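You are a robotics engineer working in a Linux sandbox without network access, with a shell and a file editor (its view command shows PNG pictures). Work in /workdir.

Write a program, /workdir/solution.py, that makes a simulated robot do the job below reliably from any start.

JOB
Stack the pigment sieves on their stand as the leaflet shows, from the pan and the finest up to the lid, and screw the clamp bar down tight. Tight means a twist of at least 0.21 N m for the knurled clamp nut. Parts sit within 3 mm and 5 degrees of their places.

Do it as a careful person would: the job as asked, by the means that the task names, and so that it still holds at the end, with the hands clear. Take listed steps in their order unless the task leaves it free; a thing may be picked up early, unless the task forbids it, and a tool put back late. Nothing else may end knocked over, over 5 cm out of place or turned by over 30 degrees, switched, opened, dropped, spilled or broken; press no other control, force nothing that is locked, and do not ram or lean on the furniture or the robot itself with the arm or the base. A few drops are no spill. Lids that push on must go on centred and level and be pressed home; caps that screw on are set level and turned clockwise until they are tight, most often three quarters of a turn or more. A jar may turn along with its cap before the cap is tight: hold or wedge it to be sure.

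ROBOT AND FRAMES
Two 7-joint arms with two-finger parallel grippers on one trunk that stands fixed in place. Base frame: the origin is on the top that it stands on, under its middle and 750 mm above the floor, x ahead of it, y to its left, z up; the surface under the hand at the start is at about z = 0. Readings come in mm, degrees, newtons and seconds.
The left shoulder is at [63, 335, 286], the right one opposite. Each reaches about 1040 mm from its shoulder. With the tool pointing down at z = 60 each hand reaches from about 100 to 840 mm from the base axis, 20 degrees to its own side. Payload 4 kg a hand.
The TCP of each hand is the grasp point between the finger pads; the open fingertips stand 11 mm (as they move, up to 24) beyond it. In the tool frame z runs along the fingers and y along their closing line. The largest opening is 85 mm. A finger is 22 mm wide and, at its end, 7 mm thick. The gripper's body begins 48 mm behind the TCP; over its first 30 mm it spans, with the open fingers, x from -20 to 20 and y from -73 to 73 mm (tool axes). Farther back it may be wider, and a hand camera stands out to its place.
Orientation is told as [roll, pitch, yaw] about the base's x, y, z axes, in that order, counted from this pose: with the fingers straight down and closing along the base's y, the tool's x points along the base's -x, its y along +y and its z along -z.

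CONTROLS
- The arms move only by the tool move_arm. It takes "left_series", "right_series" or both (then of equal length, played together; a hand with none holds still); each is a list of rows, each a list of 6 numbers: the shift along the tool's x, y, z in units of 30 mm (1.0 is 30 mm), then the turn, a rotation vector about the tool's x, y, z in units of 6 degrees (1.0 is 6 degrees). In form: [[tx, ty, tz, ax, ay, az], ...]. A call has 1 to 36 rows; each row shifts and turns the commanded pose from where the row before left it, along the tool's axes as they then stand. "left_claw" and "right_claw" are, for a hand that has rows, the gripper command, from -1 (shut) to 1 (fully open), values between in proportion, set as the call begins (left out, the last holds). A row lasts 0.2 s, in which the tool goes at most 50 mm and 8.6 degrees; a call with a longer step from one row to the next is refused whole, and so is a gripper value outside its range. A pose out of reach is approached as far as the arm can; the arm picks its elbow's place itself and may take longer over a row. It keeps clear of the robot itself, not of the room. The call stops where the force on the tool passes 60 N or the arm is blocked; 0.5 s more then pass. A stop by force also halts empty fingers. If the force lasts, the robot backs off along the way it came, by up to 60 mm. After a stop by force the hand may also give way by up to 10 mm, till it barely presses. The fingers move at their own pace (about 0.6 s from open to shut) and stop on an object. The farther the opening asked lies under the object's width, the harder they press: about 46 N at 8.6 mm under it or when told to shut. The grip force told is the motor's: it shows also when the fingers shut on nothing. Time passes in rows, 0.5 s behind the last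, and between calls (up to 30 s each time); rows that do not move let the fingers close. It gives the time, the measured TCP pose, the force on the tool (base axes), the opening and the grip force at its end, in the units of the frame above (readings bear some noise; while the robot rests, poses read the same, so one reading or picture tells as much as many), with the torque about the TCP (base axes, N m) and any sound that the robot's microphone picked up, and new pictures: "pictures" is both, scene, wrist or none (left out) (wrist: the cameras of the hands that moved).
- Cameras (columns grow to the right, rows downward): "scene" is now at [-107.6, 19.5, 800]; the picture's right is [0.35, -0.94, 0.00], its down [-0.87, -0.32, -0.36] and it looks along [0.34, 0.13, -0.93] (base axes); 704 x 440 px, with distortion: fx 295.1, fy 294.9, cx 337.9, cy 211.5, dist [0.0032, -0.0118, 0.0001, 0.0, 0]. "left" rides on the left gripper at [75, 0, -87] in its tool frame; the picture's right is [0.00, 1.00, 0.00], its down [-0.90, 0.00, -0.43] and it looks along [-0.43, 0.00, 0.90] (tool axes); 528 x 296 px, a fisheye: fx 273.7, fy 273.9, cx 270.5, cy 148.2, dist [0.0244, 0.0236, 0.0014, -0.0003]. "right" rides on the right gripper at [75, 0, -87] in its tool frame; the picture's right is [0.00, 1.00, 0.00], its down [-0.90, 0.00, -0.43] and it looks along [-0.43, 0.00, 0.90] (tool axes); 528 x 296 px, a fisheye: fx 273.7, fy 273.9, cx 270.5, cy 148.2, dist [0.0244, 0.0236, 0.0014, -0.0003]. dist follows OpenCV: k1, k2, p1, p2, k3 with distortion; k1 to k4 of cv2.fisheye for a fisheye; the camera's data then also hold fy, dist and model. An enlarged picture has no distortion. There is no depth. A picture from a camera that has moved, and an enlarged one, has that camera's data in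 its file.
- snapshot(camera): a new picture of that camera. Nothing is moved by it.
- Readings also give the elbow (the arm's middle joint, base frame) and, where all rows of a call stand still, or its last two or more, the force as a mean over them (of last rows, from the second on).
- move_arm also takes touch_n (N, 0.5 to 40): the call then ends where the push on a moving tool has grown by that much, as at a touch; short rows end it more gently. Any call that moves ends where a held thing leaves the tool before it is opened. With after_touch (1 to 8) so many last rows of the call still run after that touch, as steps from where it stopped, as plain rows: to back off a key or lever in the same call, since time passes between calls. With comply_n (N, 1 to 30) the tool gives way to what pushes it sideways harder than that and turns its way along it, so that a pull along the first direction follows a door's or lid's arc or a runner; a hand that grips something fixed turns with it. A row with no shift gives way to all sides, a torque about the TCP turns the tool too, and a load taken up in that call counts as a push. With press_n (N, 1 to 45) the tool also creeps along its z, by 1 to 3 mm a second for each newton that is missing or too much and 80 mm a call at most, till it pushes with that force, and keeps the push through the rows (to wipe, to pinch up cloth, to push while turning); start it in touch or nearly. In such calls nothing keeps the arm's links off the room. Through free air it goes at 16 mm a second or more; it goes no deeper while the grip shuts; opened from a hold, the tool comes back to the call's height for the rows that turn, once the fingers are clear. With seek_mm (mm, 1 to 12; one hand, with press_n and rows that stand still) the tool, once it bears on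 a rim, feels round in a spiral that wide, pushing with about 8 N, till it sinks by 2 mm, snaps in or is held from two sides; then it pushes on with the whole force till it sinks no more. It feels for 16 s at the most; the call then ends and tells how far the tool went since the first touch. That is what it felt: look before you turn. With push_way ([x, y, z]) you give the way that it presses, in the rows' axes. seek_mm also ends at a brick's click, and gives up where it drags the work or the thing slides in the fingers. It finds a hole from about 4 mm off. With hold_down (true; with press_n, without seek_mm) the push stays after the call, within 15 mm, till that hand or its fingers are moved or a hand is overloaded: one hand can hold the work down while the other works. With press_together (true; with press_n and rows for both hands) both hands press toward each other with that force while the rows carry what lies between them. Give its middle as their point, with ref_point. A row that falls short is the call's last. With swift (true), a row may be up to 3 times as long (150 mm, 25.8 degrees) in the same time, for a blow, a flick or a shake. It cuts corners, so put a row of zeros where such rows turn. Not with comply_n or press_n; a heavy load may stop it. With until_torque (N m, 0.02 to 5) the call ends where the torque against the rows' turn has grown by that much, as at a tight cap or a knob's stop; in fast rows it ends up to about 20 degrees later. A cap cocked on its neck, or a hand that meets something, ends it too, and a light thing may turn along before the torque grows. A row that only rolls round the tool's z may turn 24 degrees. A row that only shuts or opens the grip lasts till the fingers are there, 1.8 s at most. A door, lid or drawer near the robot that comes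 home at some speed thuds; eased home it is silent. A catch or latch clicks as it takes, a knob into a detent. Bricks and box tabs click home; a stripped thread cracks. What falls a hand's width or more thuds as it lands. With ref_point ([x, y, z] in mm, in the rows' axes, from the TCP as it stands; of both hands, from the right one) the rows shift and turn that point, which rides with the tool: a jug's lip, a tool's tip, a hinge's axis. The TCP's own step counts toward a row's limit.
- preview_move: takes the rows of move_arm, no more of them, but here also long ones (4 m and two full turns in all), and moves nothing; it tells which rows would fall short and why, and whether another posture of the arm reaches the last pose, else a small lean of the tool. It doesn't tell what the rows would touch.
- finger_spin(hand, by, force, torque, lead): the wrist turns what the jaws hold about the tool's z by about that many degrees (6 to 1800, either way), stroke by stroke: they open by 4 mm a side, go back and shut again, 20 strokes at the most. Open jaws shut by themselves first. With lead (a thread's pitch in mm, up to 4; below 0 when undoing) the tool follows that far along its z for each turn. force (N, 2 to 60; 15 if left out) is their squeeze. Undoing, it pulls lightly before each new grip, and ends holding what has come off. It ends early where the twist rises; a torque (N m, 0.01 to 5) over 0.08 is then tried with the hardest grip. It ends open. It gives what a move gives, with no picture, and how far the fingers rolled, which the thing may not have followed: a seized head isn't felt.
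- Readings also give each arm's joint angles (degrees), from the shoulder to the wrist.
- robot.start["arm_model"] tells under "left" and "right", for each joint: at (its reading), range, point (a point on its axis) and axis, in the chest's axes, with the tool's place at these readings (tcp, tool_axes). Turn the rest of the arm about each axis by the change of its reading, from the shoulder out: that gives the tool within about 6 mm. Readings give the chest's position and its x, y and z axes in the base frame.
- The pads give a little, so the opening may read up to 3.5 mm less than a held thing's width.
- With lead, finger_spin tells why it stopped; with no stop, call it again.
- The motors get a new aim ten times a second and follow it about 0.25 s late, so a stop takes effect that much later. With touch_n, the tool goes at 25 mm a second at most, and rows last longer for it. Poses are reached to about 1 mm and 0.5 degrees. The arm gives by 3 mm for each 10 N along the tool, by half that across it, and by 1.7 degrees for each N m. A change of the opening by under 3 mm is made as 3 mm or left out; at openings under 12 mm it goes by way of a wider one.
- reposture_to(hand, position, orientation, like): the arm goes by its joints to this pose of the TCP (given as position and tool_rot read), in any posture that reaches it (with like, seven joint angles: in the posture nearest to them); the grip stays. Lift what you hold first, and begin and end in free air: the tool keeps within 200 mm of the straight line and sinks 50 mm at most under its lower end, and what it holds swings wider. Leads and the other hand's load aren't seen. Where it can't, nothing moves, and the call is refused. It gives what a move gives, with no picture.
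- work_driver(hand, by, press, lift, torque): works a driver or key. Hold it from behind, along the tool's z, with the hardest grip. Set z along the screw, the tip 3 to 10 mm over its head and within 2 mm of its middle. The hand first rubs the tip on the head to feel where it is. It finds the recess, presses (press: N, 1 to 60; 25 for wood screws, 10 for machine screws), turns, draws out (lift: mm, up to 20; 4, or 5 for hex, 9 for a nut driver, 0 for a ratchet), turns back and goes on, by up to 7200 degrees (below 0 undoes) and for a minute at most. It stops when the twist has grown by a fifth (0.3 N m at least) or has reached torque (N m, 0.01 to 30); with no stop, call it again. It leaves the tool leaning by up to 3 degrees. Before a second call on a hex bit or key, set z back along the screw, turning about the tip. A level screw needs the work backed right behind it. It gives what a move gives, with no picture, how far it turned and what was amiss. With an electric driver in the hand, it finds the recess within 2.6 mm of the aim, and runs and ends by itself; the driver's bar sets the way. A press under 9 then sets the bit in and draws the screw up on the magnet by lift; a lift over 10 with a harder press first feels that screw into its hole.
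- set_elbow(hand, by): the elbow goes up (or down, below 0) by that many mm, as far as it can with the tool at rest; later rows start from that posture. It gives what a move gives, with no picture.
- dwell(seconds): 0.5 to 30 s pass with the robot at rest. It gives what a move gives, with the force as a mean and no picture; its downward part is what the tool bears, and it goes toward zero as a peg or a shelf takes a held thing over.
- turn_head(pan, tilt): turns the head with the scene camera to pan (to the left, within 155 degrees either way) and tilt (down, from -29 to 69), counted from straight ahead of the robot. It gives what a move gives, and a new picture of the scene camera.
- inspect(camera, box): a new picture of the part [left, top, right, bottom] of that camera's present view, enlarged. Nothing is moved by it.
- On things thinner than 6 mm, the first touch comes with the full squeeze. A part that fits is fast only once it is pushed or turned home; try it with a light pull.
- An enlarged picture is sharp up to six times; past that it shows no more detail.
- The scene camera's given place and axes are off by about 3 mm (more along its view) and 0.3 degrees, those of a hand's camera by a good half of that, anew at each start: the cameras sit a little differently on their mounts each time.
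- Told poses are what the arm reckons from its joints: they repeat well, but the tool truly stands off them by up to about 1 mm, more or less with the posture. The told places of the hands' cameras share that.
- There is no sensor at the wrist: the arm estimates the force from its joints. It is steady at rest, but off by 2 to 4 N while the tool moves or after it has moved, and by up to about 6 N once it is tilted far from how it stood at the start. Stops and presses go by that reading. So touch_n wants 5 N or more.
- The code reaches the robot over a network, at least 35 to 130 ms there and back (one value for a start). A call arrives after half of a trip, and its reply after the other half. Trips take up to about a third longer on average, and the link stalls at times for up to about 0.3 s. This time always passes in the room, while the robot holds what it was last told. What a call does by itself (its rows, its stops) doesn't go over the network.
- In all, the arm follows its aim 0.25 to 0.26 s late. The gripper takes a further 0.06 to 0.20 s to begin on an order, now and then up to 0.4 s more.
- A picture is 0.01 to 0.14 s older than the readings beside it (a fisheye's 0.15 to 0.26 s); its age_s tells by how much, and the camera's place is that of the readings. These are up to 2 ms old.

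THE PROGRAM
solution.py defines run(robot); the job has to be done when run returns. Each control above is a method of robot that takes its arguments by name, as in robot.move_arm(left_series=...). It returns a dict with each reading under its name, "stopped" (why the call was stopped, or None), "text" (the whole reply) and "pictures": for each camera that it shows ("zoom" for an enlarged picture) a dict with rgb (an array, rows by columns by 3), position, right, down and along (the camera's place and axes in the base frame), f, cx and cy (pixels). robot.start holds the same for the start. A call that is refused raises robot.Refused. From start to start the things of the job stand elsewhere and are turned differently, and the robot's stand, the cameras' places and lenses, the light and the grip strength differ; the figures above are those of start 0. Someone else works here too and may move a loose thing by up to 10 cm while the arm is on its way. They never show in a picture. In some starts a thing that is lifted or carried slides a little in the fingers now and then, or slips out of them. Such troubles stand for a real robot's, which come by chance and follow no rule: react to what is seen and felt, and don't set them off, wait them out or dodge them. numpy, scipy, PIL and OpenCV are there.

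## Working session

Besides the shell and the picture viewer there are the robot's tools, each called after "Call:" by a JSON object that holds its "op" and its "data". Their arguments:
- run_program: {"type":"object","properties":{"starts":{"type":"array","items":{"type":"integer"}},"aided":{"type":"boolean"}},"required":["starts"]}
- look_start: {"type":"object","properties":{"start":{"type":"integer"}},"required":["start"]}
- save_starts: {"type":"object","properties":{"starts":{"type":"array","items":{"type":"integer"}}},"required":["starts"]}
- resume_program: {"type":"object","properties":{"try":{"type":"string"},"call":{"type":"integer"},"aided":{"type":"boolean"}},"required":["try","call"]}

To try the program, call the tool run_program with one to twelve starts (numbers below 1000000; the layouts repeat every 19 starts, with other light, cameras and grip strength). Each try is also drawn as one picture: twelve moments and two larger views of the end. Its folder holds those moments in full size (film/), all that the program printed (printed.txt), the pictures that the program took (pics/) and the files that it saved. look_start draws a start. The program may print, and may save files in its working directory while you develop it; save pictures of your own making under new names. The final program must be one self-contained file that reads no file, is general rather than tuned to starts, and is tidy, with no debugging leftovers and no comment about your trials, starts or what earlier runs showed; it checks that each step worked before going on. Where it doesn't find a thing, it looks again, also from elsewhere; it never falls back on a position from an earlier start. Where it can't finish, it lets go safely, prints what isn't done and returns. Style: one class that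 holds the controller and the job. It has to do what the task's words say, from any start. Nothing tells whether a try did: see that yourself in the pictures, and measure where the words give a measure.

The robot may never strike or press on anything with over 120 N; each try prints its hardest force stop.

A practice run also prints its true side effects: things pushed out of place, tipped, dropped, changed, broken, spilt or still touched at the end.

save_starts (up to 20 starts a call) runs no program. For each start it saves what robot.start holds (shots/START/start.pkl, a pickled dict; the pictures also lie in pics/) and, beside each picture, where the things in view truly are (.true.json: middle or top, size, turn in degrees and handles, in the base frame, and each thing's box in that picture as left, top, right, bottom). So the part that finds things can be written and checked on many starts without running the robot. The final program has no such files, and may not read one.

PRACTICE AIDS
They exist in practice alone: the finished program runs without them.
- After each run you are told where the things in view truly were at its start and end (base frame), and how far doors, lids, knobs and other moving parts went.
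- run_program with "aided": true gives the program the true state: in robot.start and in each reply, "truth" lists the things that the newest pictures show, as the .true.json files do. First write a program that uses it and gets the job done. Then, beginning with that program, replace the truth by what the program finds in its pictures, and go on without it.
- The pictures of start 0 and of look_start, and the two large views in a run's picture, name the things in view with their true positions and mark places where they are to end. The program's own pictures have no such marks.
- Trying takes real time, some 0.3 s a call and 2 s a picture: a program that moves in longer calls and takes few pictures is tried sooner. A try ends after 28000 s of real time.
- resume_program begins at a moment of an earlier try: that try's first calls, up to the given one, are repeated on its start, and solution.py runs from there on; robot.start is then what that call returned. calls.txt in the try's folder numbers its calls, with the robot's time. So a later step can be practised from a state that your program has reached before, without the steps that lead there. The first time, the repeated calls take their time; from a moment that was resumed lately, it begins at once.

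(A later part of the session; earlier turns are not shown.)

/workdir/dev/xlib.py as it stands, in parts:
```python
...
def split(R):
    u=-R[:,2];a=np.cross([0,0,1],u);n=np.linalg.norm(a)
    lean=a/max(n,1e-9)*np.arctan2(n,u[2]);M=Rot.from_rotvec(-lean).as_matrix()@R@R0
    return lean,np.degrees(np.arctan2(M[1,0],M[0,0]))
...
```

Call:
{"op": "run_program", "data": {"starts": [290,291,292,293,294,295,296,297,298,299,300,301]}}

```text
start 290: the program ran to its end; ended at 826 s after 341 calls; force stops 0; side effects: none; picture: runs/036_start290/film.png
truly, at the start (base frame, mm): steel pan middle [398.0, 186.0, 27.0], turned -37.0 degrees; blue test sieve middle [560.0, -296.0, 25.0], turned 85.0 degrees; green test sieve middle [430.0, 369.0, 22.0], turned 97.0 degrees; yellow test sieve middle [492.0, -197.0, 25.0], turned -36.0 degrees; orange test sieve middle [598.0, 142.0, 25.0], turned -34.0 degrees; red test sieve middle [663.0, -144.0, 22.0], turned -14.0 degrees; sieve lid middle [376.0, -303.0, 22.0], turned 36.0 degrees; clamp bar middle [645.0, -9.0, 17.0], turned 96.0 degrees; knurled clamp nut middle [644.0, 240.0, 18.0], turned 54.0 degrees; knurled clamp nut middle [575.0, 368.0, 12.0], turned 103.0 degrees; pigment sieves leaflet middle [222.0, 8.0, 133.0], turned 85.0 degrees; sieve stand middle [520.0, 0.0, 110.0], turned 90.0 degrees; pigment sieves work board middle [505.0, 0.0, 5.0], turned 90.0 degrees
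truly, at the end (base frame, mm): steel pan middle [521.0, 0.0, 41.0], turned -37.0 degrees; blue test sieve middle [521.0, 0.0, 65.0], turned 126.0 degrees; green test sieve middle [521.0, 0.0, 86.0], turned -35.0 degrees; yellow test sieve middle [521.0, 0.0, 108.0], turned -12.0 degrees; orange test sieve middle [521.0, 0.0, 130.0], turned -58.0 degrees; red test sieve middle [520.0, -1.0, 152.0], turned 30.0 degrees; sieve lid middle [520.0, 0.0, 171.0], turned 65.0 degrees; clamp bar middle [520.0, -1.0, 190.0], turned 90.0 degrees; knurled clamp nut middle [520.0, -60.0, 203.0], turned 28.0 degrees; knurled clamp nut middle [520.0, 60.0, 203.0], turned -37.0 degrees
The sieves are stacked and both clamp nuts are tight.

start 291: the program ran to its end; ended at 923 s after 421 calls; force stops 0; side effects: none; picture: runs/036_start291/film.png
truly, at the start (base frame, mm): steel pan middle [400.0, 67.0, 27.0], turned 129.0 degrees; blue test sieve middle [612.0, -257.0, 25.0], turned -119.0 degrees; green test sieve middle [634.0, 285.0, 25.0], turned -21.0 degrees; yellow test sieve middle [392.0, -116.0, 25.0], turned 67.0 degrees; orange test sieve middle [644.0, 14.0, 25.0], turned -61.0 degrees; red test sieve middle [426.0, -233.0, 25.0], turned -180.0 degrees; sieve lid middle [411.0, -333.0, 22.0], turned 58.0 degrees; clamp bar middle [670.0, 151.0, 13.0], turned -70.0 degrees; knurled clamp nut middle [526.0, 183.0, 18.0], turned -14.0 degrees; knurled clamp nut middle [440.0, 253.0, 18.0], turned 37.0 degrees; sieve stand middle [520.0, 0.0, 110.0], turned 90.0 degrees; pigment sieves work board middle [505.0, 0.0, 5.0], turned 90.0 degrees; pigment sieves leaflet middle [203.0, -15.0, 133.0], turned 87.0 degrees
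truly, at the end (base frame, mm): steel pan middle [520.0, 0.0, 41.0], turned 147.0 degrees; blue test sieve middle [520.0, 0.0, 65.0], turned -83.0 degrees; green test sieve middle [520.0, 0.0, 86.0], turned -57.0 degrees; yellow test sieve middle [521.0, 0.0, 108.0], turned 77.0 degrees; orange test sieve middle [521.0, 0.0, 130.0], turned -70.0 degrees; red test sieve middle [521.0, 0.0, 152.0], turned -158.0 degrees; sieve lid middle [521.0, 1.0, 171.0], turned 94.0 degrees; clamp bar middle [520.0, 0.0, 190.0], turned -90.0 degrees; knurled clamp nut middle [520.0, 60.0, 203.0], turned -51.0 degrees; knurled clamp nut middle [520.0, -60.0, 203.0], turned 7.0 degrees
The sieves are stacked and both clamp nuts are tight.

start 292: the program ran to its end; ended at 909 s after 401 calls; force stops 0; side effects: none; picture: runs/036_start292/film.png
truly, at the start (base frame, mm): steel pan middle [434.0, 141.0, 27.0], turned 107.0 degrees; blue test sieve middle [298.0, 401.0, 25.0], turned -48.0 degrees; green test sieve middle [320.0, -216.0, 23.0], turned -96.0 degrees; yellow test sieve middle [457.0, 246.0, 25.0], turned -57.0 degrees; orange test sieve middle [409.0, -156.0, 25.0], turned -72.0 degrees; red test sieve middle [457.0, 378.0, 25.0], turned 146.0 degrees; sieve lid middle [240.0, 300.0, 22.0], turned -54.0 degrees; clamp bar middle [184.0, 174.0, 15.0], turned 11.0 degrees; knurled clamp nut middle [227.0, 34.0, 18.0], turned 80.0 degrees; knurled clamp nut middle [183.0, -115.0, 9.0], turned 152.0 degrees; pigment sieves leaflet middle [647.0, 175.0, 133.0], turned -92.0 degrees; sieve stand middle [330.0, 150.0, 110.0], turned -90.0 degrees; pigment sieves work board middle [345.0, 150.0, 5.0], turned -90.0 degrees
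truly, at the end (base frame, mm): steel pan middle [330.0, 150.0, 41.0], turned 106.0 degrees; blue test sieve middle [330.0, 150.0, 65.0], turned -109.0 degrees; green test sieve middle [330.0, 150.0, 86.0], turned 43.0 degrees; yellow test sieve middle [330.0, 150.0, 108.0], turned -87.0 degrees; orange test sieve middle [330.0, 150.0, 130.0], turned -40.0 degrees; red test sieve middle [330.0, 150.0, 152.0], turned 112.0 degrees; sieve lid middle [331.0, 150.0, 171.0], turned -75.0 degrees; clamp bar middle [331.0, 150.0, 190.0], turned -90.0 degrees; knurled clamp nut middle [329.0, 210.0, 203.0], turned 99.0 degrees; knurled clamp nut middle [330.0, 90.0, 203.0], turned 163.0 degrees; wet room sliding door middle [560.0, -673.0, 311.0], slid to 1060.0 (shut 0.0, open 1060.0); pigment sieves leaflet middle [647.0, 175.0, 133.0], turned -92.0 degrees
truly, parts that move: wet room sliding door slides from 0 (shut) to 1060 (open) mm: 1060 at the start, 1060 to 1060 on the way, 1060 at the end
The sieves are stacked and both clamp nuts are tight.

start 293: the program ran to its end; ended at 881 s after 374 calls; force stops 0; side effects: none; picture: runs/036_start293/film.png
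truly, at the start (base frame, mm): steel pan middle [442.0, -43.0, 27.0], turned 32.0 degrees; blue test sieve middle [185.0, 443.0, 21.0], turned 73.0 degrees; green test sieve middle [228.0, -167.0, 25.0], turned 48.0 degrees; yellow test sieve middle [440.0, 259.0, 25.0], turned -14.0 degrees; orange test sieve middle [467.0, -218.0, 22.0], turned -3.0 degrees; red test sieve middle [348.0, 436.0, 25.0], turned 39.0 degrees; sieve lid middle [197.0, 236.0, 22.0], turned 85.0 degrees; clamp bar middle [189.0, 55.0, 15.0], turned 67.0 degrees; knurled clamp nut middle [398.0, -124.0, 18.0], turned -23.0 degrees; knurled clamp nut middle [338.0, -190.0, 18.0], turned -166.0 degrees; sieve stand middle [330.0, 150.0, 110.0], turned -90.0 degrees; pigment sieves work board middle [345.0, 150.0, 5.0], turned -90.0 degrees; pigment sieves leaflet middle [656.0, 167.0, 133.0], turned -89.0 degrees
truly, at the end (base frame, mm): steel pan middle [331.0, 150.0, 41.0], turned 28.0 degrees; blue test sieve middle [331.0, 150.0, 65.0], turned 44.0 degrees; green test sieve middle [331.0, 150.0, 86.0], turned 77.0 degrees; yellow test sieve middle [331.0, 150.0, 108.0], turned -42.0 degrees; orange test sieve middle [331.0, 150.0, 130.0], turned 134.0 degrees; red test sieve middle [332.0, 150.0, 152.0], turned -10.0 degrees; sieve lid middle [332.0, 150.0, 171.0], turned 117.0 degrees; clamp bar middle [331.0, 149.0, 190.0], turned 90.0 degrees; knurled clamp nut middle [330.0, 90.0, 203.0], turned -8.0 degrees; knurled clamp nut middle [330.0, 210.0, 203.0], turned -143.0 degrees; wet room sliding door middle [559.0, -673.0, 311.0], slid to 1060.0 (shut 0.0, open 1060.0); pigment sieves leaflet middle [656.0, 167.0, 133.0], turned -89.0 degrees
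truly, parts that move: wet room sliding door slides from 0 (shut) to 1060 (open) mm: 1060 at the start, 1060 to 1060 on the way, 1060 at the end
The sieves are stacked and both clamp nuts are tight.

start 294: the program ran to its end; ended at 857 s after 394 calls; force stops 0; side effects: none; picture: runs/036_start294/film.png
truly, at the start (base frame, mm): steel pan middle [398.0, 106.0, 27.0], turned 6.0 degrees; blue test sieve middle [610.0, -305.0, 25.0], turned -103.0 degrees; green test sieve middle [666.0, 304.0, 21.0], turned 147.0 degrees; yellow test sieve middle [444.0, -129.0, 25.0], turned 11.0 degrees; orange test sieve middle [663.0, 97.0, 22.0], turned 152.0 degrees; red test sieve middle [519.0, -295.0, 25.0], turned -111.0 degrees; sieve lid middle [618.0, -202.0, 22.0], turned -121.0 degrees; clamp bar middle [648.0, -41.0, 17.0], turned 116.0 degrees; knurled clamp nut middle [630.0, 178.0, 18.0], turned -106.0 degrees; knurled clamp nut middle [340.0, 271.0, 14.0], turned -85.0 degrees; sieve stand middle [520.0, 0.0, 110.0], turned 90.0 degrees; pigment sieves work board middle [505.0, 0.0, 5.0], turned 90.0 degrees; pigment sieves leaflet middle [195.0, 40.0, 133.0], turned 90.0 degrees
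truly, at the end (base frame, mm): steel pan middle [520.0, 0.0, 41.0], turned 20.0 degrees; blue test sieve middle [520.0, 0.0, 65.0], turned -71.0 degrees; green test sieve middle [521.0, -1.0, 86.0], turned 106.0 degrees; yellow test sieve middle [521.0, 0.0, 108.0], turned 26.0 degrees; orange test sieve middle [520.0, 0.0, 130.0], turned 116.0 degrees; red test sieve middle [520.0, 0.0, 152.0], turned -82.0 degrees; sieve lid middle [520.0, -1.0, 171.0], turned -102.0 degrees; clamp bar middle [520.0, -1.0, 190.0], turned 90.0 degrees; knurled clamp nut middle [520.0, -60.0, 203.0], turned -146.0 degrees; knurled clamp nut middle [520.0, 60.0, 203.0], turned -119.0 degrees
The sieves are stacked and both clamp nuts are tight.

start 295: the program ran to its end; ended at 815 s after 351 calls; force stops 0; side effects: none; picture: runs/036_start295/film.png
truly, at the start (base frame, mm): steel pan middle [400.0, -105.0, 27.0], turned 104.0 degrees; blue test sieve middle [601.0, -416.0, 25.0], turned -141.0 degrees; green test sieve middle [667.0, 222.0, 21.0], turned -55.0 degrees; yellow test sieve middle [450.0, -239.0, 25.0], turned 146.0 degrees; orange test sieve middle [615.0, 108.0, 25.0], turned -36.0 degrees; red test sieve middle [598.0, -270.0, 25.0], turned -67.0 degrees; sieve lid middle [461.0, -470.0, 19.0], turned 163.0 degrees; clamp bar middle [663.0, -52.0, 15.0], turned -70.0 degrees; knurled clamp nut middle [553.0, 272.0, 9.0], turned -70.0 degrees; knurled clamp nut middle [409.0, 146.0, 18.0], turned 126.0 degrees; sieve stand middle [520.0, -100.0, 110.0], turned 90.0 degrees; pigment sieves work board middle [505.0, -100.0, 5.0], turned 90.0 degrees; pigment sieves leaflet middle [219.0, -27.0, 133.0], turned 92.0 degrees
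truly, at the end (base frame, mm): steel pan middle [520.0, -100.0, 41.0], turned 101.0 degrees; blue test sieve middle [520.0, -100.0, 65.0], turned -99.0 degrees; green test sieve middle [520.0, -100.0, 86.0], turned -101.0 degrees; yellow test sieve middle [520.0, -100.0, 108.0], turned 162.0 degrees; orange test sieve middle [520.0, -100.0, 130.0], turned -53.0 degrees; red test sieve middle [520.0, -100.0, 152.0], turned -34.0 degrees; sieve lid middle [520.0, -101.0, 171.0], turned -83.0 degrees; clamp bar middle [520.0, -101.0, 190.0], turned -90.0 degrees; knurled clamp nut middle [520.0, -40.0, 203.0], turned 150.0 degrees; knurled clamp nut middle [520.0, -160.0, 203.0], turned 75.0 degrees; wet room sliding door middle [290.0, 723.0, 311.0], slid to 1060.0 (shut 0.0, open 1060.0)
truly, parts that move: wet room sliding door slides from 0 (shut) to 1060 (open) mm: 1060 at the start, 1060 to 1060 on the way, 1060 at the end
The sieves are stacked and both clamp nuts are tight.

start 296: the program ran to its end; ended at 811 s after 350 calls; force stops 0; side effects: none; picture: runs/036_start296/film.png
truly, at the start (base frame, mm): steel pan middle [415.0, 82.0, 27.0], turned -103.0 degrees; blue test sieve middle [615.0, -249.0, 25.0], turned -123.0 degrees; green test sieve middle [671.0, 188.0, 20.0], turned 169.0 degrees; yellow test sieve middle [403.0, -53.0, 25.0], turned -138.0 degrees; orange test sieve middle [392.0, 340.0, 25.0], turned 57.0 degrees; red test sieve middle [384.0, -171.0, 25.0], turned 78.0 degrees; sieve lid middle [445.0, -265.0, 20.0], turned 22.0 degrees; clamp bar middle [656.0, -46.0, 16.0], turned 47.0 degrees; knurled clamp nut middle [505.0, 337.0, 18.0], turned 72.0 degrees; knurled clamp nut middle [550.0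, 434.0, 18.0], turned 105.0 degrees; pigment sieves leaflet middle [212.0, 21.0, 133.0], turned 96.0 degrees; sieve stand middle [520.0, 100.0, 110.0], turned 90.0 degrees; pigment sieves work board middle [505.0, 100.0, 5.0], turned 90.0 degrees
truly, at the end (base frame, mm): steel pan middle [520.0, 100.0, 41.0], turned -85.0 degrees; blue test sieve middle [521.0, 100.0, 65.0], turned -79.0 degrees; green test sieve middle [521.0, 100.0, 86.0], turned 126.0 degrees; yellow test sieve middle [521.0, 100.0, 108.0], turned -138.0 degrees; orange test sieve middle [521.0, 100.0, 130.0], turned 19.0 degrees; red test sieve middle [521.0, 100.0, 152.0], turned 94.0 degrees; sieve lid middle [521.0, 100.0, 171.0], turned 156.0 degrees; clamp bar middle [520.0, 101.0, 190.0], turned 90.0 degrees; knurled clamp nut middle [520.0, 40.0, 203.0], turned 23.0 degrees; knurled clamp nut middle [520.0, 160.0, 203.0], turned 66.0 degrees
The sieves are stacked and both clamp nuts are tight.

start 297: the program ran to its end; ended at 857 s after 347 calls; force stops 0; side effects: none; picture: runs/036_start297/film.png
truly, at the start (base frame, mm): steel pan middle [402.0, 43.0, 27.0], turned 67.0 degrees; blue test sieve middle [618.0, -305.0, 25.0], turned 165.0 degrees; green test sieve middle [650.0, 271.0, 25.0], turned 110.0 degrees; yellow test sieve middle [485.0, -198.0, 25.0], turned -119.0 degrees; orange test sieve middle [555.0, 171.0, 25.0], turned -106.0 degrees; red test sieve middle [545.0, -385.0, 25.0], turned -92.0 degrees; sieve lid middle [394.0, -297.0, 22.0], turned 87.0 degrees; clamp bar middle [631.0, -151.0, 17.0], turned 90.0 degrees; knurled clamp nut middle [557.0, 321.0, 9.0], turned 153.0 degrees; knurled clamp nut middle [457.0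, 325.0, 7.0], turned -85.0 degrees; sieve stand middle [520.0, -50.0, 110.0], turned 90.0 degrees; pigment sieves work board middle [505.0, -50.0, 5.0], turned 90.0 degrees; pigment sieves leaflet middle [220.0, 39.0, 133.0], turned 93.0 degrees
truly, at the end (base frame, mm): steel pan middle [521.0, -50.0, 41.0], turned 86.0 degrees; blue test sieve middle [521.0, -50.0, 65.0], turned -151.0 degrees; green test sieve middle [521.0, -50.0, 86.0], turned 71.0 degrees; yellow test sieve middle [521.0, -50.0, 108.0], turned -104.0 degrees; orange test sieve middle [521.0, -50.0, 130.0], turned -142.0 degrees; red test sieve middle [521.0, -50.0, 152.0], turned -46.0 degrees; sieve lid middle [521.0, -50.0, 171.0], turned 108.0 degrees; clamp bar middle [521.0, -49.0, 190.0], turned 90.0 degrees; knurled clamp nut middle [520.0, 10.0, 203.0], turned 23.0 degrees; knurled clamp nut middle [520.0, -110.0, 203.0], turned 136.0 degrees; wet room sliding door middle [290.0, 773.0, 311.0], slid to 1060.0 (shut 0.0, open 1060.0)
truly, parts that move: wet room sliding door slides from 0 (shut) to 1060 (open) mm: 1060 at the start, 1060 to 1060 on the way, 1060 at the end
The sieves are stacked and both clamp nuts are tight.

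start 298: the program ran to its end; ended at 903 s after 410 calls; force stops 0; side effects: none; picture: runs/036_start298/film.png
truly, at the start (base frame, mm): steel pan middle [414.0, -86.0, 27.0], turned 7.0 degrees; blue test sieve middle [224.0, 437.0, 25.0], turned -151.0 degrees; green test sieve middle [180.0, -237.0, 25.0], turned 105.0 degrees; yellow test sieve middle [323.0, 242.0, 25.0], turned 115.0 degrees; orange test sieve middle [214.0, -146.0, 25.0], turned 134.0 degrees; red test sieve middle [358.0, 452.0, 25.0], turned 150.0 degrees; sieve lid middle [196.0, 242.0, 22.0], turned 42.0 degrees; clamp bar middle [139.0, 106.0, 15.0], turned 124.0 degrees; knurled clamp nut middle [312.0, -225.0, 18.0], turned -113.0 degrees; knurled clamp nut middle [263.0, -39.0, 18.0], turned 2.0 degrees; sieve stand middle [280.0, 100.0, 110.0], turned -90.0 degrees; pigment sieves leaflet middle [578.0, 149.0, 133.0], turned -89.0 degrees; wet room sliding door middle [509.0, -723.0, 311.0], slid to 1060.0 (shut 0.0, open 1060.0); pigment sieves work board middle [295.0, 100.0, 5.0], turned -90.0 degrees
truly, at the end (base frame, mm): steel pan middle [280.0, 100.0, 41.0], turned -2.0 degrees; blue test sieve middle [280.0, 100.0, 65.0], turned 126.0 degrees; green test sieve middle [280.0, 100.0, 86.0], turned 84.0 degrees; yellow test sieve middle [280.0, 100.0, 108.0], turned 69.0 degrees; orange test sieve middle [280.0, 100.0, 130.0], turned 163.0 degrees; red test sieve middle [281.0, 100.0, 152.0], turned 81.0 degrees; sieve lid middle [280.0, 100.0, 171.0], turned -8.0 degrees; clamp bar middle [281.0, 99.0, 190.0], turned 90.0 degrees; knurled clamp nut middle [280.0, 40.0, 203.0], turned -94.0 degrees; knurled clamp nut middle [280.0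, 160.0, 203.0], turned 9.0 degrees; wet room sliding door middle [509.0, -723.0, 311.0], slid to 1060.0 (shut 0.0, open 1060.0); pigment sieves leaflet middle [578.0, 149.0, 133.0], turned -89.0 degrees
truly, parts that move: wet room sliding door slides from 0 (shut) to 1060 (open) mm: 1060 at the start, 1060 to 1060 on the way, 1060 at the end
The sieves are stacked and both clamp nuts are tight.

start 299: the program ran to its end; ended at 883 s after 389 calls; force stops 0; side effects: none; picture: runs/036_start299/film.png
truly, at the start (base frame, mm): steel pan middle [458.0, -91.0, 27.0], turned 82.0 degrees; blue test sieve middle [175.0, 350.0, 20.0], turned -156.0 degrees; green test sieve middle [183.0, -82.0, 21.0], turned -70.0 degrees; yellow test sieve middle [467.0, 172.0, 25.0], turned 160.0 degrees; orange test sieve middle [440.0, -284.0, 25.0], turned 162.0 degrees; red test sieve middle [425.0, 328.0, 25.0], turned -42.0 degrees; sieve lid middle [187.0, 190.0, 19.0], turned -16.0 degrees; clamp bar middle [184.0, 90.0, 15.0], turned 174.0 degrees; knurled clamp nut middle [261.0, -284.0, 18.0], turned 179.0 degrees; knurled clamp nut middle [514.0, -230.0, 7.0], turned -26.0 degrees; pigment sieves leaflet middle [644.0, 124.0, 133.0], turned -94.0 degrees; sieve stand middle [330.0, 50.0, 110.0], turned -90.0 degrees; pigment sieves work board middle [345.0, 50.0, 5.0], turned -90.0 degrees
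truly, at the end (base frame, mm): steel pan middle [330.0, 50.0, 41.0], turned 74.0 degrees; blue test sieve middle [330.0, 50.0, 65.0], turned -168.0 degrees; green test sieve middle [330.0, 50.0, 86.0], turned -49.0 degrees; yellow test sieve middle [330.0, 50.0, 108.0], turned 144.0 degrees; orange test sieve middle [330.0, 50.0, 130.0], turned -146.0 degrees; red test sieve middle [331.0, 50.0, 152.0], turned -88.0 degrees; sieve lid middle [331.0, 49.0, 171.0], turned -32.0 degrees; clamp bar middle [331.0, 51.0, 190.0], turned 90.0 degrees; knurled clamp nut middle [330.0, -10.0, 203.0], turned -153.0 degrees; knurled clamp nut middle [330.0, 110.0, 203.0], turned 37.0 degrees; wet room sliding door middle [559.0, -773.0, 311.0], slid to 1060.0 (shut 0.0, open 1060.0)
truly, parts that move: wet room sliding door slides from 0 (shut) to 1060 (open) mm: 1060 at the start, 1060 to 1060 on the way, 1060 at the end
The sieves are stacked and both clamp nuts are tight.

start 300: the program ran to its end; ended at 786 s after 329 calls; force stops 0; side effects: none; picture: runs/036_start300/film.png
truly, at the start (base frame, mm): steel pan middle [516.0, 141.0, 27.0], turned 176.0 degrees; blue test sieve middle [688.0, -279.0, 14.0], turned -22.0 degrees; green test sieve middle [628.0, 203.0, 25.0], turned 107.0 degrees; yellow test sieve middle [421.0, -27.0, 25.0], turned -12.0 degrees; orange test sieve middle [513.0, 290.0, 25.0], turned 113.0 degrees; red test sieve middle [440.0, -420.0, 22.0], turned 167.0 degrees; sieve lid middle [537.0, -247.0, 22.0], turned -87.0 degrees; clamp bar middle [651.0, -32.0, 17.0], turned 126.0 degrees; knurled clamp nut middle [369.0, 221.0, 18.0], turned 74.0 degrees; knurled clamp nut middle [397.0, 293.0,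 18.0], turned 27.0 degrees; sieve stand middle [520.0, -50.0, 110.0], turned 90.0 degrees; pigment sieves work board middle [505.0, -50.0, 5.0], turned 90.0 degrees; pigment sieves leaflet middle [208.0, 10.0, 133.0], turned 96.0 degrees
truly, at the end (base frame, mm): steel pan middle [520.0, -50.0, 41.0], turned 169.0 degrees; blue test sieve middle [520.0, -50.0, 65.0], turned 12.0 degrees; green test sieve middle [520.0, -50.0, 86.0], turned 78.0 degrees; yellow test sieve middle [520.0, -50.0, 108.0], turned 29.0 degrees; orange test sieve middle [520.0, -50.0, 130.0], turned 81.0 degrees; red test sieve middle [520.0, -50.0, 152.0], turned -73.0 degrees; sieve lid middle [520.0, -50.0, 171.0], turned -72.0 degrees; clamp bar middle [520.0, -50.0, 190.0], turned 90.0 degrees; knurled clamp nut middle [520.0, -110.0, 203.0], turned 18.0 degrees; knurled clamp nut middle [520.0, 10.0, 203.0], turned -13.0 degrees; wet room sliding door middle [290.0, 773.0, 311.0], slid to 1060.0 (shut 0.0, open 1060.0)
truly, parts that move: wet room sliding door slides from 0 (shut) to 1060 (open) mm: 1060 at the start, 1060 to 1060 on the way, 1060 at the end
The sieves are stacked and both clamp nuts are tight.

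start 301: the program ran to its end; ended at 843 s after 388 calls; force stops 0; side effects: none; picture: runs/036_start301/film.png
truly, at the start (base frame, mm): steel pan middle [337.0, -193.0, 27.0], turned -85.0 degrees; blue test sieve middle [241.0, 205.0, 25.0], turned 31.0 degrees; green test sieve middle [299.0, -352.0, 25.0], turned 170.0 degrees; yellow test sieve middle [450.0, -133.0, 25.0], turned 146.0 degrees; orange test sieve middle [184.0, -342.0, 21.0], turned -126.0 degrees; red test sieve middle [418.0, 218.0, 25.0], turned 2.0 degrees; sieve lid middle [342.0, 306.0, 22.0], turned 45.0 degrees; clamp bar middle [299.0, 67.0, 17.0], turned 178.0 degrees; knurled clamp nut middle [215.0, -159.0, 18.0], turned -33.0 degrees; knurled clamp nut middle [368.0, -301.0, 18.0], turned -179.0 degrees; wet room sliding door middle [560.0, -873.0, 311.0], slid to 1060.0 (shut 0.0, open 1060.0); pigment sieves leaflet middle [633.0, -7.0, 133.0], turned -86.0 degrees; sieve stand middle [330.0, -50.0, 110.0], turned -90.0 degrees; pigment sieves work board middle [345.0, -50.0, 5.0], turned -90.0 degrees
truly, at the end (base frame, mm): steel pan middle [330.0, -50.0, 41.0], turned -88.0 degrees; blue test sieve middle [330.0, -50.0, 65.0], turned 0.0 degrees; green test sieve middle [330.0, -50.0, 86.0], turned -144.0 degrees; yellow test sieve middle [330.0, -50.0, 108.0], turned 163.0 degrees; orange test sieve middle [330.0, -50.0, 130.0], turned -102.0 degrees; red test sieve middle [331.0, -50.0, 152.0], turned -34.0 degrees; sieve lid middle [331.0, -51.0, 171.0], turned 2.0 degrees; clamp bar middle [331.0, -51.0, 190.0], turned 90.0 degrees; knurled clamp nut middle [330.0, 10.0, 203.0], turned -26.0 degrees; knurled clamp nut middle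 [330.0, -110.0, 203.0], turned -153.0 degrees; folded blue t-shirt middle [523.0, 699.0, 31.0], turned -89.0 degrees
truly, parts that move: wet room sliding door slides from 0 (shut) to 1060 (open) mm: 1060 at the start, 1060 to 1060 on the way, 1060 at the end
The sieves are stacked and both clamp nuts are tight.
```

```bash
cd /workdir; cat > dev/wide.py <<'X'
"""finds the search looks (a 300 mm patch of the board) among the hand-camera pictures of a run"""
import sys,glob,json,os,numpy as np,cv2
for d in sys.argv[1:]:
    calls={int(l.split()[0]):l.split() for l in open(d+'/calls.txt') if l[:1].isdigit()}
    pics=sorted(glob.glob(d+'/pics/*_zoom.json'));out=[]
    for k,p in enumerate(pics):
        m=json.load(open(p));n=int(os.path.basename(p)[:3])
        if k<9: continue
        if m['position'][2]>700: out.append(f'[head {n}]');continue
        h,w=cv2.imread(p[:-4]+'png').shape[:2];a=np.array(m['along']);pos=np.array(m['position'])
        span=w/m['f']*(pos[2]-20)/max(-a[2],.1);prev=json.load(open(pics[k-1]))
        same=np.linalg.norm(pos-prev['position'])<3
        if same or (span>270 and w/m['f']>0.8 and h/m['f']>0.65 and 290<pos[2]<372 and calls[n+1][2:][-1]=='preview_move'):
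            out.append(f"{n}@{calls[n][1]}:{'same' if same else 'DOWN'}(z{pos[2]:.0f} {w/m['f']:.2f}x{h/m['f']:.2f})")
    t=d+'/trace.txt'
    print(d[5:],*out,*(['|| true:']+[l[:6].strip()+':'+l[7:].split()[0][:5] for l in open(t) if ('DROPPED' in l or ' identify' in l) and float(l[:6])>60] if os.path.exists(t) else []))
X
python3 dev/wide.py runs/031_*; echo; python3 dev/wide.py runs/035_* runs/036_*
```

```text
031_start252 [head 335] [head 336] || true: 578.0:ident 581.8:ident 584.2:ident 589.8:ident 592.2:ident 597.4:ident 599.6:ident 603.5:ident

035_start278
035_start279 389@842.2:same(z227 1.98x1.98)
035_start280 375@679.9:same(z346 0.48x0.48) 403@843.1:same(z230 1.50x1.50)
035_start281
035_start282 127@193.3:same(z217 1.93x1.93)
035_start283 319@765.9:same(z344 0.49x0.49) [head 323] [head 324]
035_start284
035_start285 399@760.7:same(z345 0.51x0.51)
035_start286 [head 42] [head 43]
035_start287
035_start288 [head 70] [head 71] 81@135.5:DOWN(z337 1.10x1.10) 95@151.1:same(z216 2.07x2.07)
035_start289 [head 375] 379@702.1:same(z383 0.92x0.92) 383@708.1:same(z383 0.87x0.87) 387@714.3:same(z382 0.91x0.91)
036_start290 [head 329] [head 330]
036_start291Traceback (most recent call last):
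  File "/workdir/dev/wide.py", line 14, in <module>
    out.append(f"{n}@{calls[n][1]}:{'same' if same else 'DOWN'}(z{pos[2]:.0f} {w/m['f']:.2f}x{h/m['f']:.2f})")
                      ~~~~~^^^
KeyError: 344
Traceback (most recent call last):
  File "/workdir/dev/wide.py", line 14, in <module>
    out.append(f"{n}@{calls[n][1]}:{'same' if same else 'DOWN'}(z{pos[2]:.0f} {w/m['f']:.2f}x{h/m['f']:.2f})")
                      ~~~~~^^^
KeyError: 442
```

```bash
cd /workdir; cat > dev/wide.py <<'X'
"""finds the search looks (a 300 mm patch of the board) among the hand-camera pictures of a run"""
import sys,glob,json,os,numpy as np,cv2
for d in sys.argv[1:]:
    calls=[l.split() for l in open(d+'/calls.txt') if l[:1].isdigit()]
    ins=[i for i,c in enumerate(calls) if c[-1]=='inspect']
    pics=sorted(glob.glob(d+'/pics/*_zoom.json'),key=lambda p:int(os.path.basename(p).split('_')[0]));out=[]
    if len(ins)!=len(pics): out.append(f'(calls {len(ins)} pics {len(pics)})')
    for k,(p,i) in enumerate(zip(pics,ins)):
        m=json.load(open(p));n=os.path.basename(p).split('_')[0]
        if k<9: continue
        if m['position'][2]>700: out.append(f'[head {n}@{calls[i][1]}]');continue
        h,w=cv2.imread(p[:-4]+'png').shape[:2];pos=np.array(m['position']);prev=json.load(open(pics[k-1]))
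        same=np.linalg.norm(pos-prev['position'])<3;wide=w/m['f']
        if wide>0.8 and (same or 290<pos[2]<372 and float(calls[i+1][1])-float(calls[i][1])>cfg) if (cfg:=0.0) is not None else 0:
            out.append(f"{n}@{calls[i][1]}:{'same' if same else 'DOWN'}(z{pos[2]:.0f} w{wide:.2f} +{float(calls[i+1][1])-float(calls[i][1]):.1f})") if same or wide>1.02 and calls[i+1][-1]=='preview_move' else 0
    t=d+'/trace.txt'
    print(d[5:],*out,*(['|| true:']+[l[:6].strip()+':'+('DROP' if 'DROPPED' in l else 'id') for l in open(t) if ('DROPPED' in l or ' identify' in l) and float(l[:6])>60] if os.path.exists(t) else []))
X
python3 dev/wide.py runs/031_*; echo; python3 dev/wide.py runs/035_* runs/036_*
```

```text
031_start252 278@346.0:DOWN(z330 w1.21 +0.7) [head 335@578.0] [head 336@578.1] 339@581.9:DOWN(z338 w1.37 +0.3) 342@584.2:DOWN(z338 w1.38 +0.2) 347@589.9:DOWN(z336 w1.39 +0.3) 350@592.3:DOWN(z336 w1.38 +0.2) 355@597.5:DOWN(z336 w1.10 +0.1) 358@599.7:DOWN(z338 w1.10 +0.2) 363@603.6:DOWN(z337 w1.10 +0.7) || true: 578.0:id 581.8:id 584.2:id 589.8:id 592.2:id 597.4:id 599.6:id 603.5:id
031_start259 248@306.0:DOWN(z330 w1.20 +0.8) || true:
031_start260 274@347.0:DOWN(z337 w1.38 +12.8) 344@438.4:DOWN(z330 w1.21 +0.6) || true: 345.4:DROP 346.9:id
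031_start261 [head 248@319.6] [head 249@319.7] 316@403.6:DOWN(z327 w1.20 +0.8) || true: 319.5:id
031_start262 053@87.3:same(z237 w1.98 +2.7) 158@202.6:DOWN(z338 w1.37 +0.9) 276@342.4:same(z184 w1.21 +0.2) 277@342.6:same(z184 w1.21 +0.4) 308@375.8:DOWN(z333 w1.19 +0.7) || true: 87.3:id 199.7:DROP 202.5:id
031_start263 [head 326@392.4] 330@398.5:same(z382 w0.88 +0.4) 334@404.3:same(z382 w0.92 +0.4) 338@408.1:same(z382 w0.90 +0.4) 347@418.1:DOWN(z330 w1.21 +1.0) || true:
031_start264 055@95.3:DOWN(z338 w1.37 +7.7) 078@125.2:DOWN(z338 w1.38 +7.6) 097@153.5:DOWN(z337 w1.39 +6.9) 312@415.8:DOWN(z332 w1.20 +0.6) || true: 93.6:DROP 95.2:id 124.1:DROP 125.1:id 151.8:DROP 153.5:id
031_start265 110@159.3:same(z197 w2.13 +0.6) 324@406.5:DOWN(z331 w1.21 +0.6) || true: 159.2:id
031_start268 292@386.3:DOWN(z331 w1.20 +0.6) || true:
031_start271 278@346.9:DOWN(z329 w1.19 +0.8) [head 336@579.2] [head 337@579.2] || true: 579.1:id
031_start276 290@372.0:DOWN(z330 w1.20 +0.5) || true:
031_start277 290@376.6:DOWN(z330 w1.19 +0.6) || true:

035_start278 250@315.8:DOWN(z330 w1.21 +1.0)
035_start279 323@420.2:DOWN(z329 w1.18 +0.7) 389@664.5:same(z227 w1.98 +1.2)
035_start280 316@401.5:DOWN(z332 w1.19 +0.7) 403@669.1:same(z230 w1.50 +0.6)
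035_start281 247@330.7:DOWN(z330 w1.20 +0.6)
035_start282 127@171.6:same(z217 w1.93 +0.9) 334@402.9:DOWN(z332 w1.21 +0.6)
035_start283 255@333.9:DOWN(z330 w1.21 +0.6) [head 323@598.8] [head 324@598.9]
035_start284 306@399.7:DOWN(z330 w1.20 +0.6)
035_start285 307@398.3:DOWN(z331 w1.21 +0.8)
035_start286 [head 042@84.4] [head 043@84.5] 047@91.3:DOWN(z337 w1.38 +2.7) 315@392.4:DOWN(z328 w1.18 +0.6)
035_start287 286@383.3:DOWN(z333 w1.20 +0.7)
035_start288 [head 070@116.5] [head 071@116.6] 074@120.3:DOWN(z337 w1.38 +0.1) 077@122.4:DOWN(z337 w1.37 +0.2) 081@125.2:DOWN(z337 w1.10 +0.1) 084@127.3:DOWN(z338 w1.38 +0.8) 095@135.5:same(z216 w2.07 +0.8) 331@403.0:DOWN(z326 w1.19 +0.8)
035_start289 087@136.4:DOWN(z337 w1.38 +2.4) 222@295.0:DOWN(z338 w1.37 +1.9) 288@374.1:DOWN(z337 w1.37 +8.4) 352@460.3:DOWN(z332 w1.21 +1.0) [head 375@486.9] 379@492.9:same(z383 w0.92 +0.7) 383@499.1:same(z383 w0.87 +0.7) 387@503.1:same(z382 w0.91 +0.9)
036_start290 271@355.0:DOWN(z330 w1.20 +0.9) [head 329@590.3] [head 330@590.4]
036_start291 277@362.1:DOWN(z329 w1.21 +0.9) 293@381.4:DOWN(z336 w1.10 +2.1) 342@447.4:DOWN(z338 w1.37 +0.8)
036_start292 310@402.8:DOWN(z332 w1.20 +1.3)
036_start293 [head 071@121.5] [head 072@121.6] 075@125.1:DOWN(z337 w1.38 +0.2) 078@127.6:DOWN(z339 w1.37 +0.2) 082@130.7:DOWN(z336 w1.11 +0.2) 085@133.1:DOWN(z337 w1.38 +0.8) 290@385.3:DOWN(z338 w1.38 +13.9) 312@425.6:DOWN(z333 w1.19 +0.8)
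036_start294 051@86.5:same(z237 w1.98 +1.8) 311@381.7:DOWN(z330 w1.21 +0.8)
036_start295 283@360.2:DOWN(z330 w1.20 +0.6)
036_start296 287@368.1:DOWN(z331 w1.20 +0.6)
036_start297 086@132.2:DOWN(z338 w1.10 +1.7) 149@206.7:same(z235 w1.77 +0.7) 271@354.3:DOWN(z331 w1.20 +0.9)
036_start298 078@123.9:same(z197 w2.07 +0.8) 281@353.6:DOWN(z337 w1.10 +6.4) 322@400.9:DOWN(z337 w1.38 +13.1) 344@439.8:DOWN(z333 w1.20 +0.6)
036_start299 308@406.0:DOWN(z332 w1.20 +0.8)
036_start300 109@149.5:same(z235 w1.72 +0.7) 266@331.9:DOWN(z330 w1.20 +0.8)
036_start301 323@396.4:DOWN(z331 w1.21 +0.6)
```

```bash
cd /workdir; python3 - <<'X'
import glob,os,cv2,numpy as np
items=[('035_start289',87),('035_start289',222),('035_start289',288),('036_start291',293),('036_start291',342),('036_start293',290),('036_start297',86),('036_start298',281),('036_start298',322)]
def cell(p,t):
    im=cv2.imread(p);s=230/max(im.shape[:2]);im=cv2.resize(im,None,fx=s,fy=s,interpolation=cv2.INTER_AREA)
    c=np.zeros((232,232,3),np.uint8);c[:im.shape[0],:im.shape[1]]=im;cv2.putText(c,t,(3,16),0,.5,(0,255,255),1);return c
cells=[]
for d,n in items:
    pics=sorted(glob.glob(f'runs/{d}/pics/*_zoom.png'),key=lambda p:int(os.path.basename(p).split('_')[0]))
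    k=[int(os.path.basename(p).split('_')[0]) for p in pics].index(n)
    cells+= [cell(pics[k-1],f'{d[-3:]} before'),cell(pics[k],f'{d[-3:]} look {n}')]
cv2.imwrite('v/slips.png',np.vstack([np.hstack(cells[i:i+6]) for i in range(0,18,6)]))
X
```

```text
(no output)
```

View /workdir/v/slips.png

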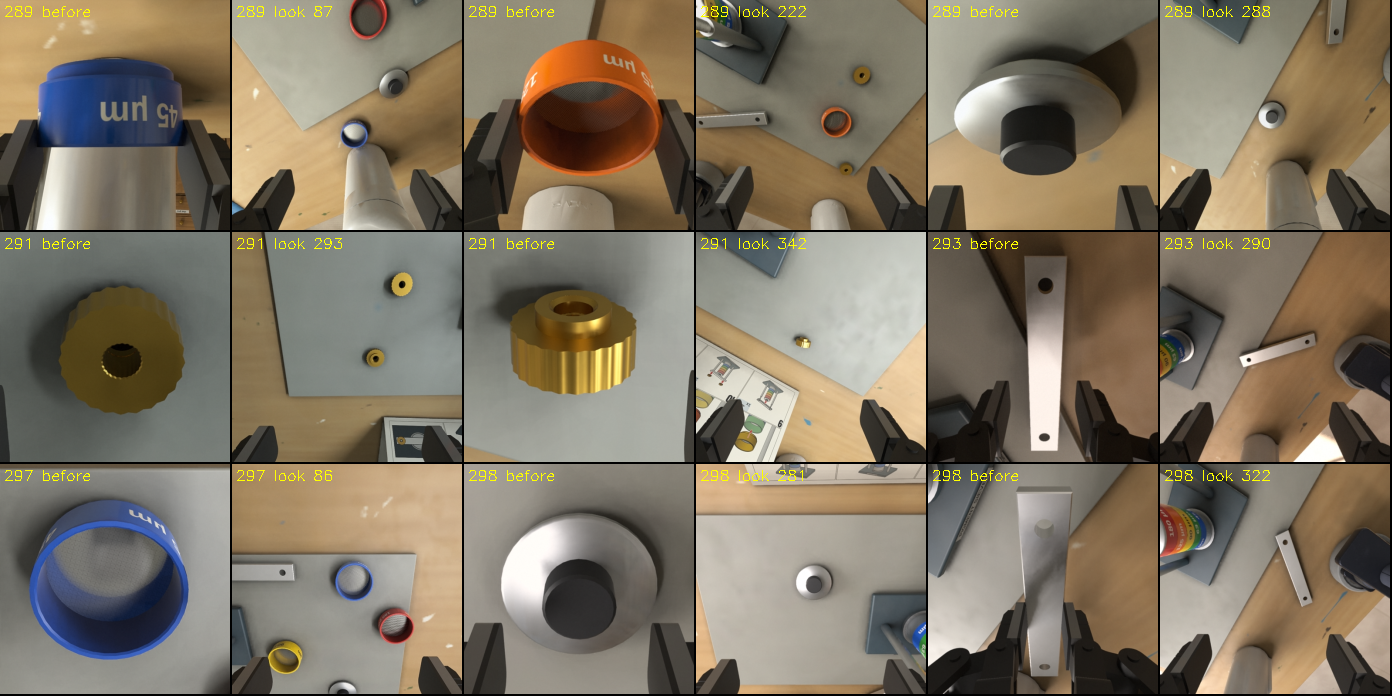

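```bash
cd /workdir; for d in runs/035_* runs/036_*; do cmp -s solution.py $d/solution.py || echo differs $d; done; md5sum solution.py; cat runs/035_*/printed.txt runs/036_*/printed.txt | sort | uniq -c; grep -nE "^(import|from|class) " solution.py
```

```text
6b38b54ba140720befc90f6792c158dc  solution.py
     24 The sieves are stacked and both clamp nuts are tight.
7:from collections import namedtuple
8:from contextlib import suppress
9:from functools import lru_cache
10:from types import SimpleNamespace
12:import cv2
13:import numpy as np
14:from scipy.ndimage import map_coordinates, maximum_filter
15:from scipy.optimize import least_squares
16:from scipy.spatial.transform import Rotation
670:class SieveStacker:
```

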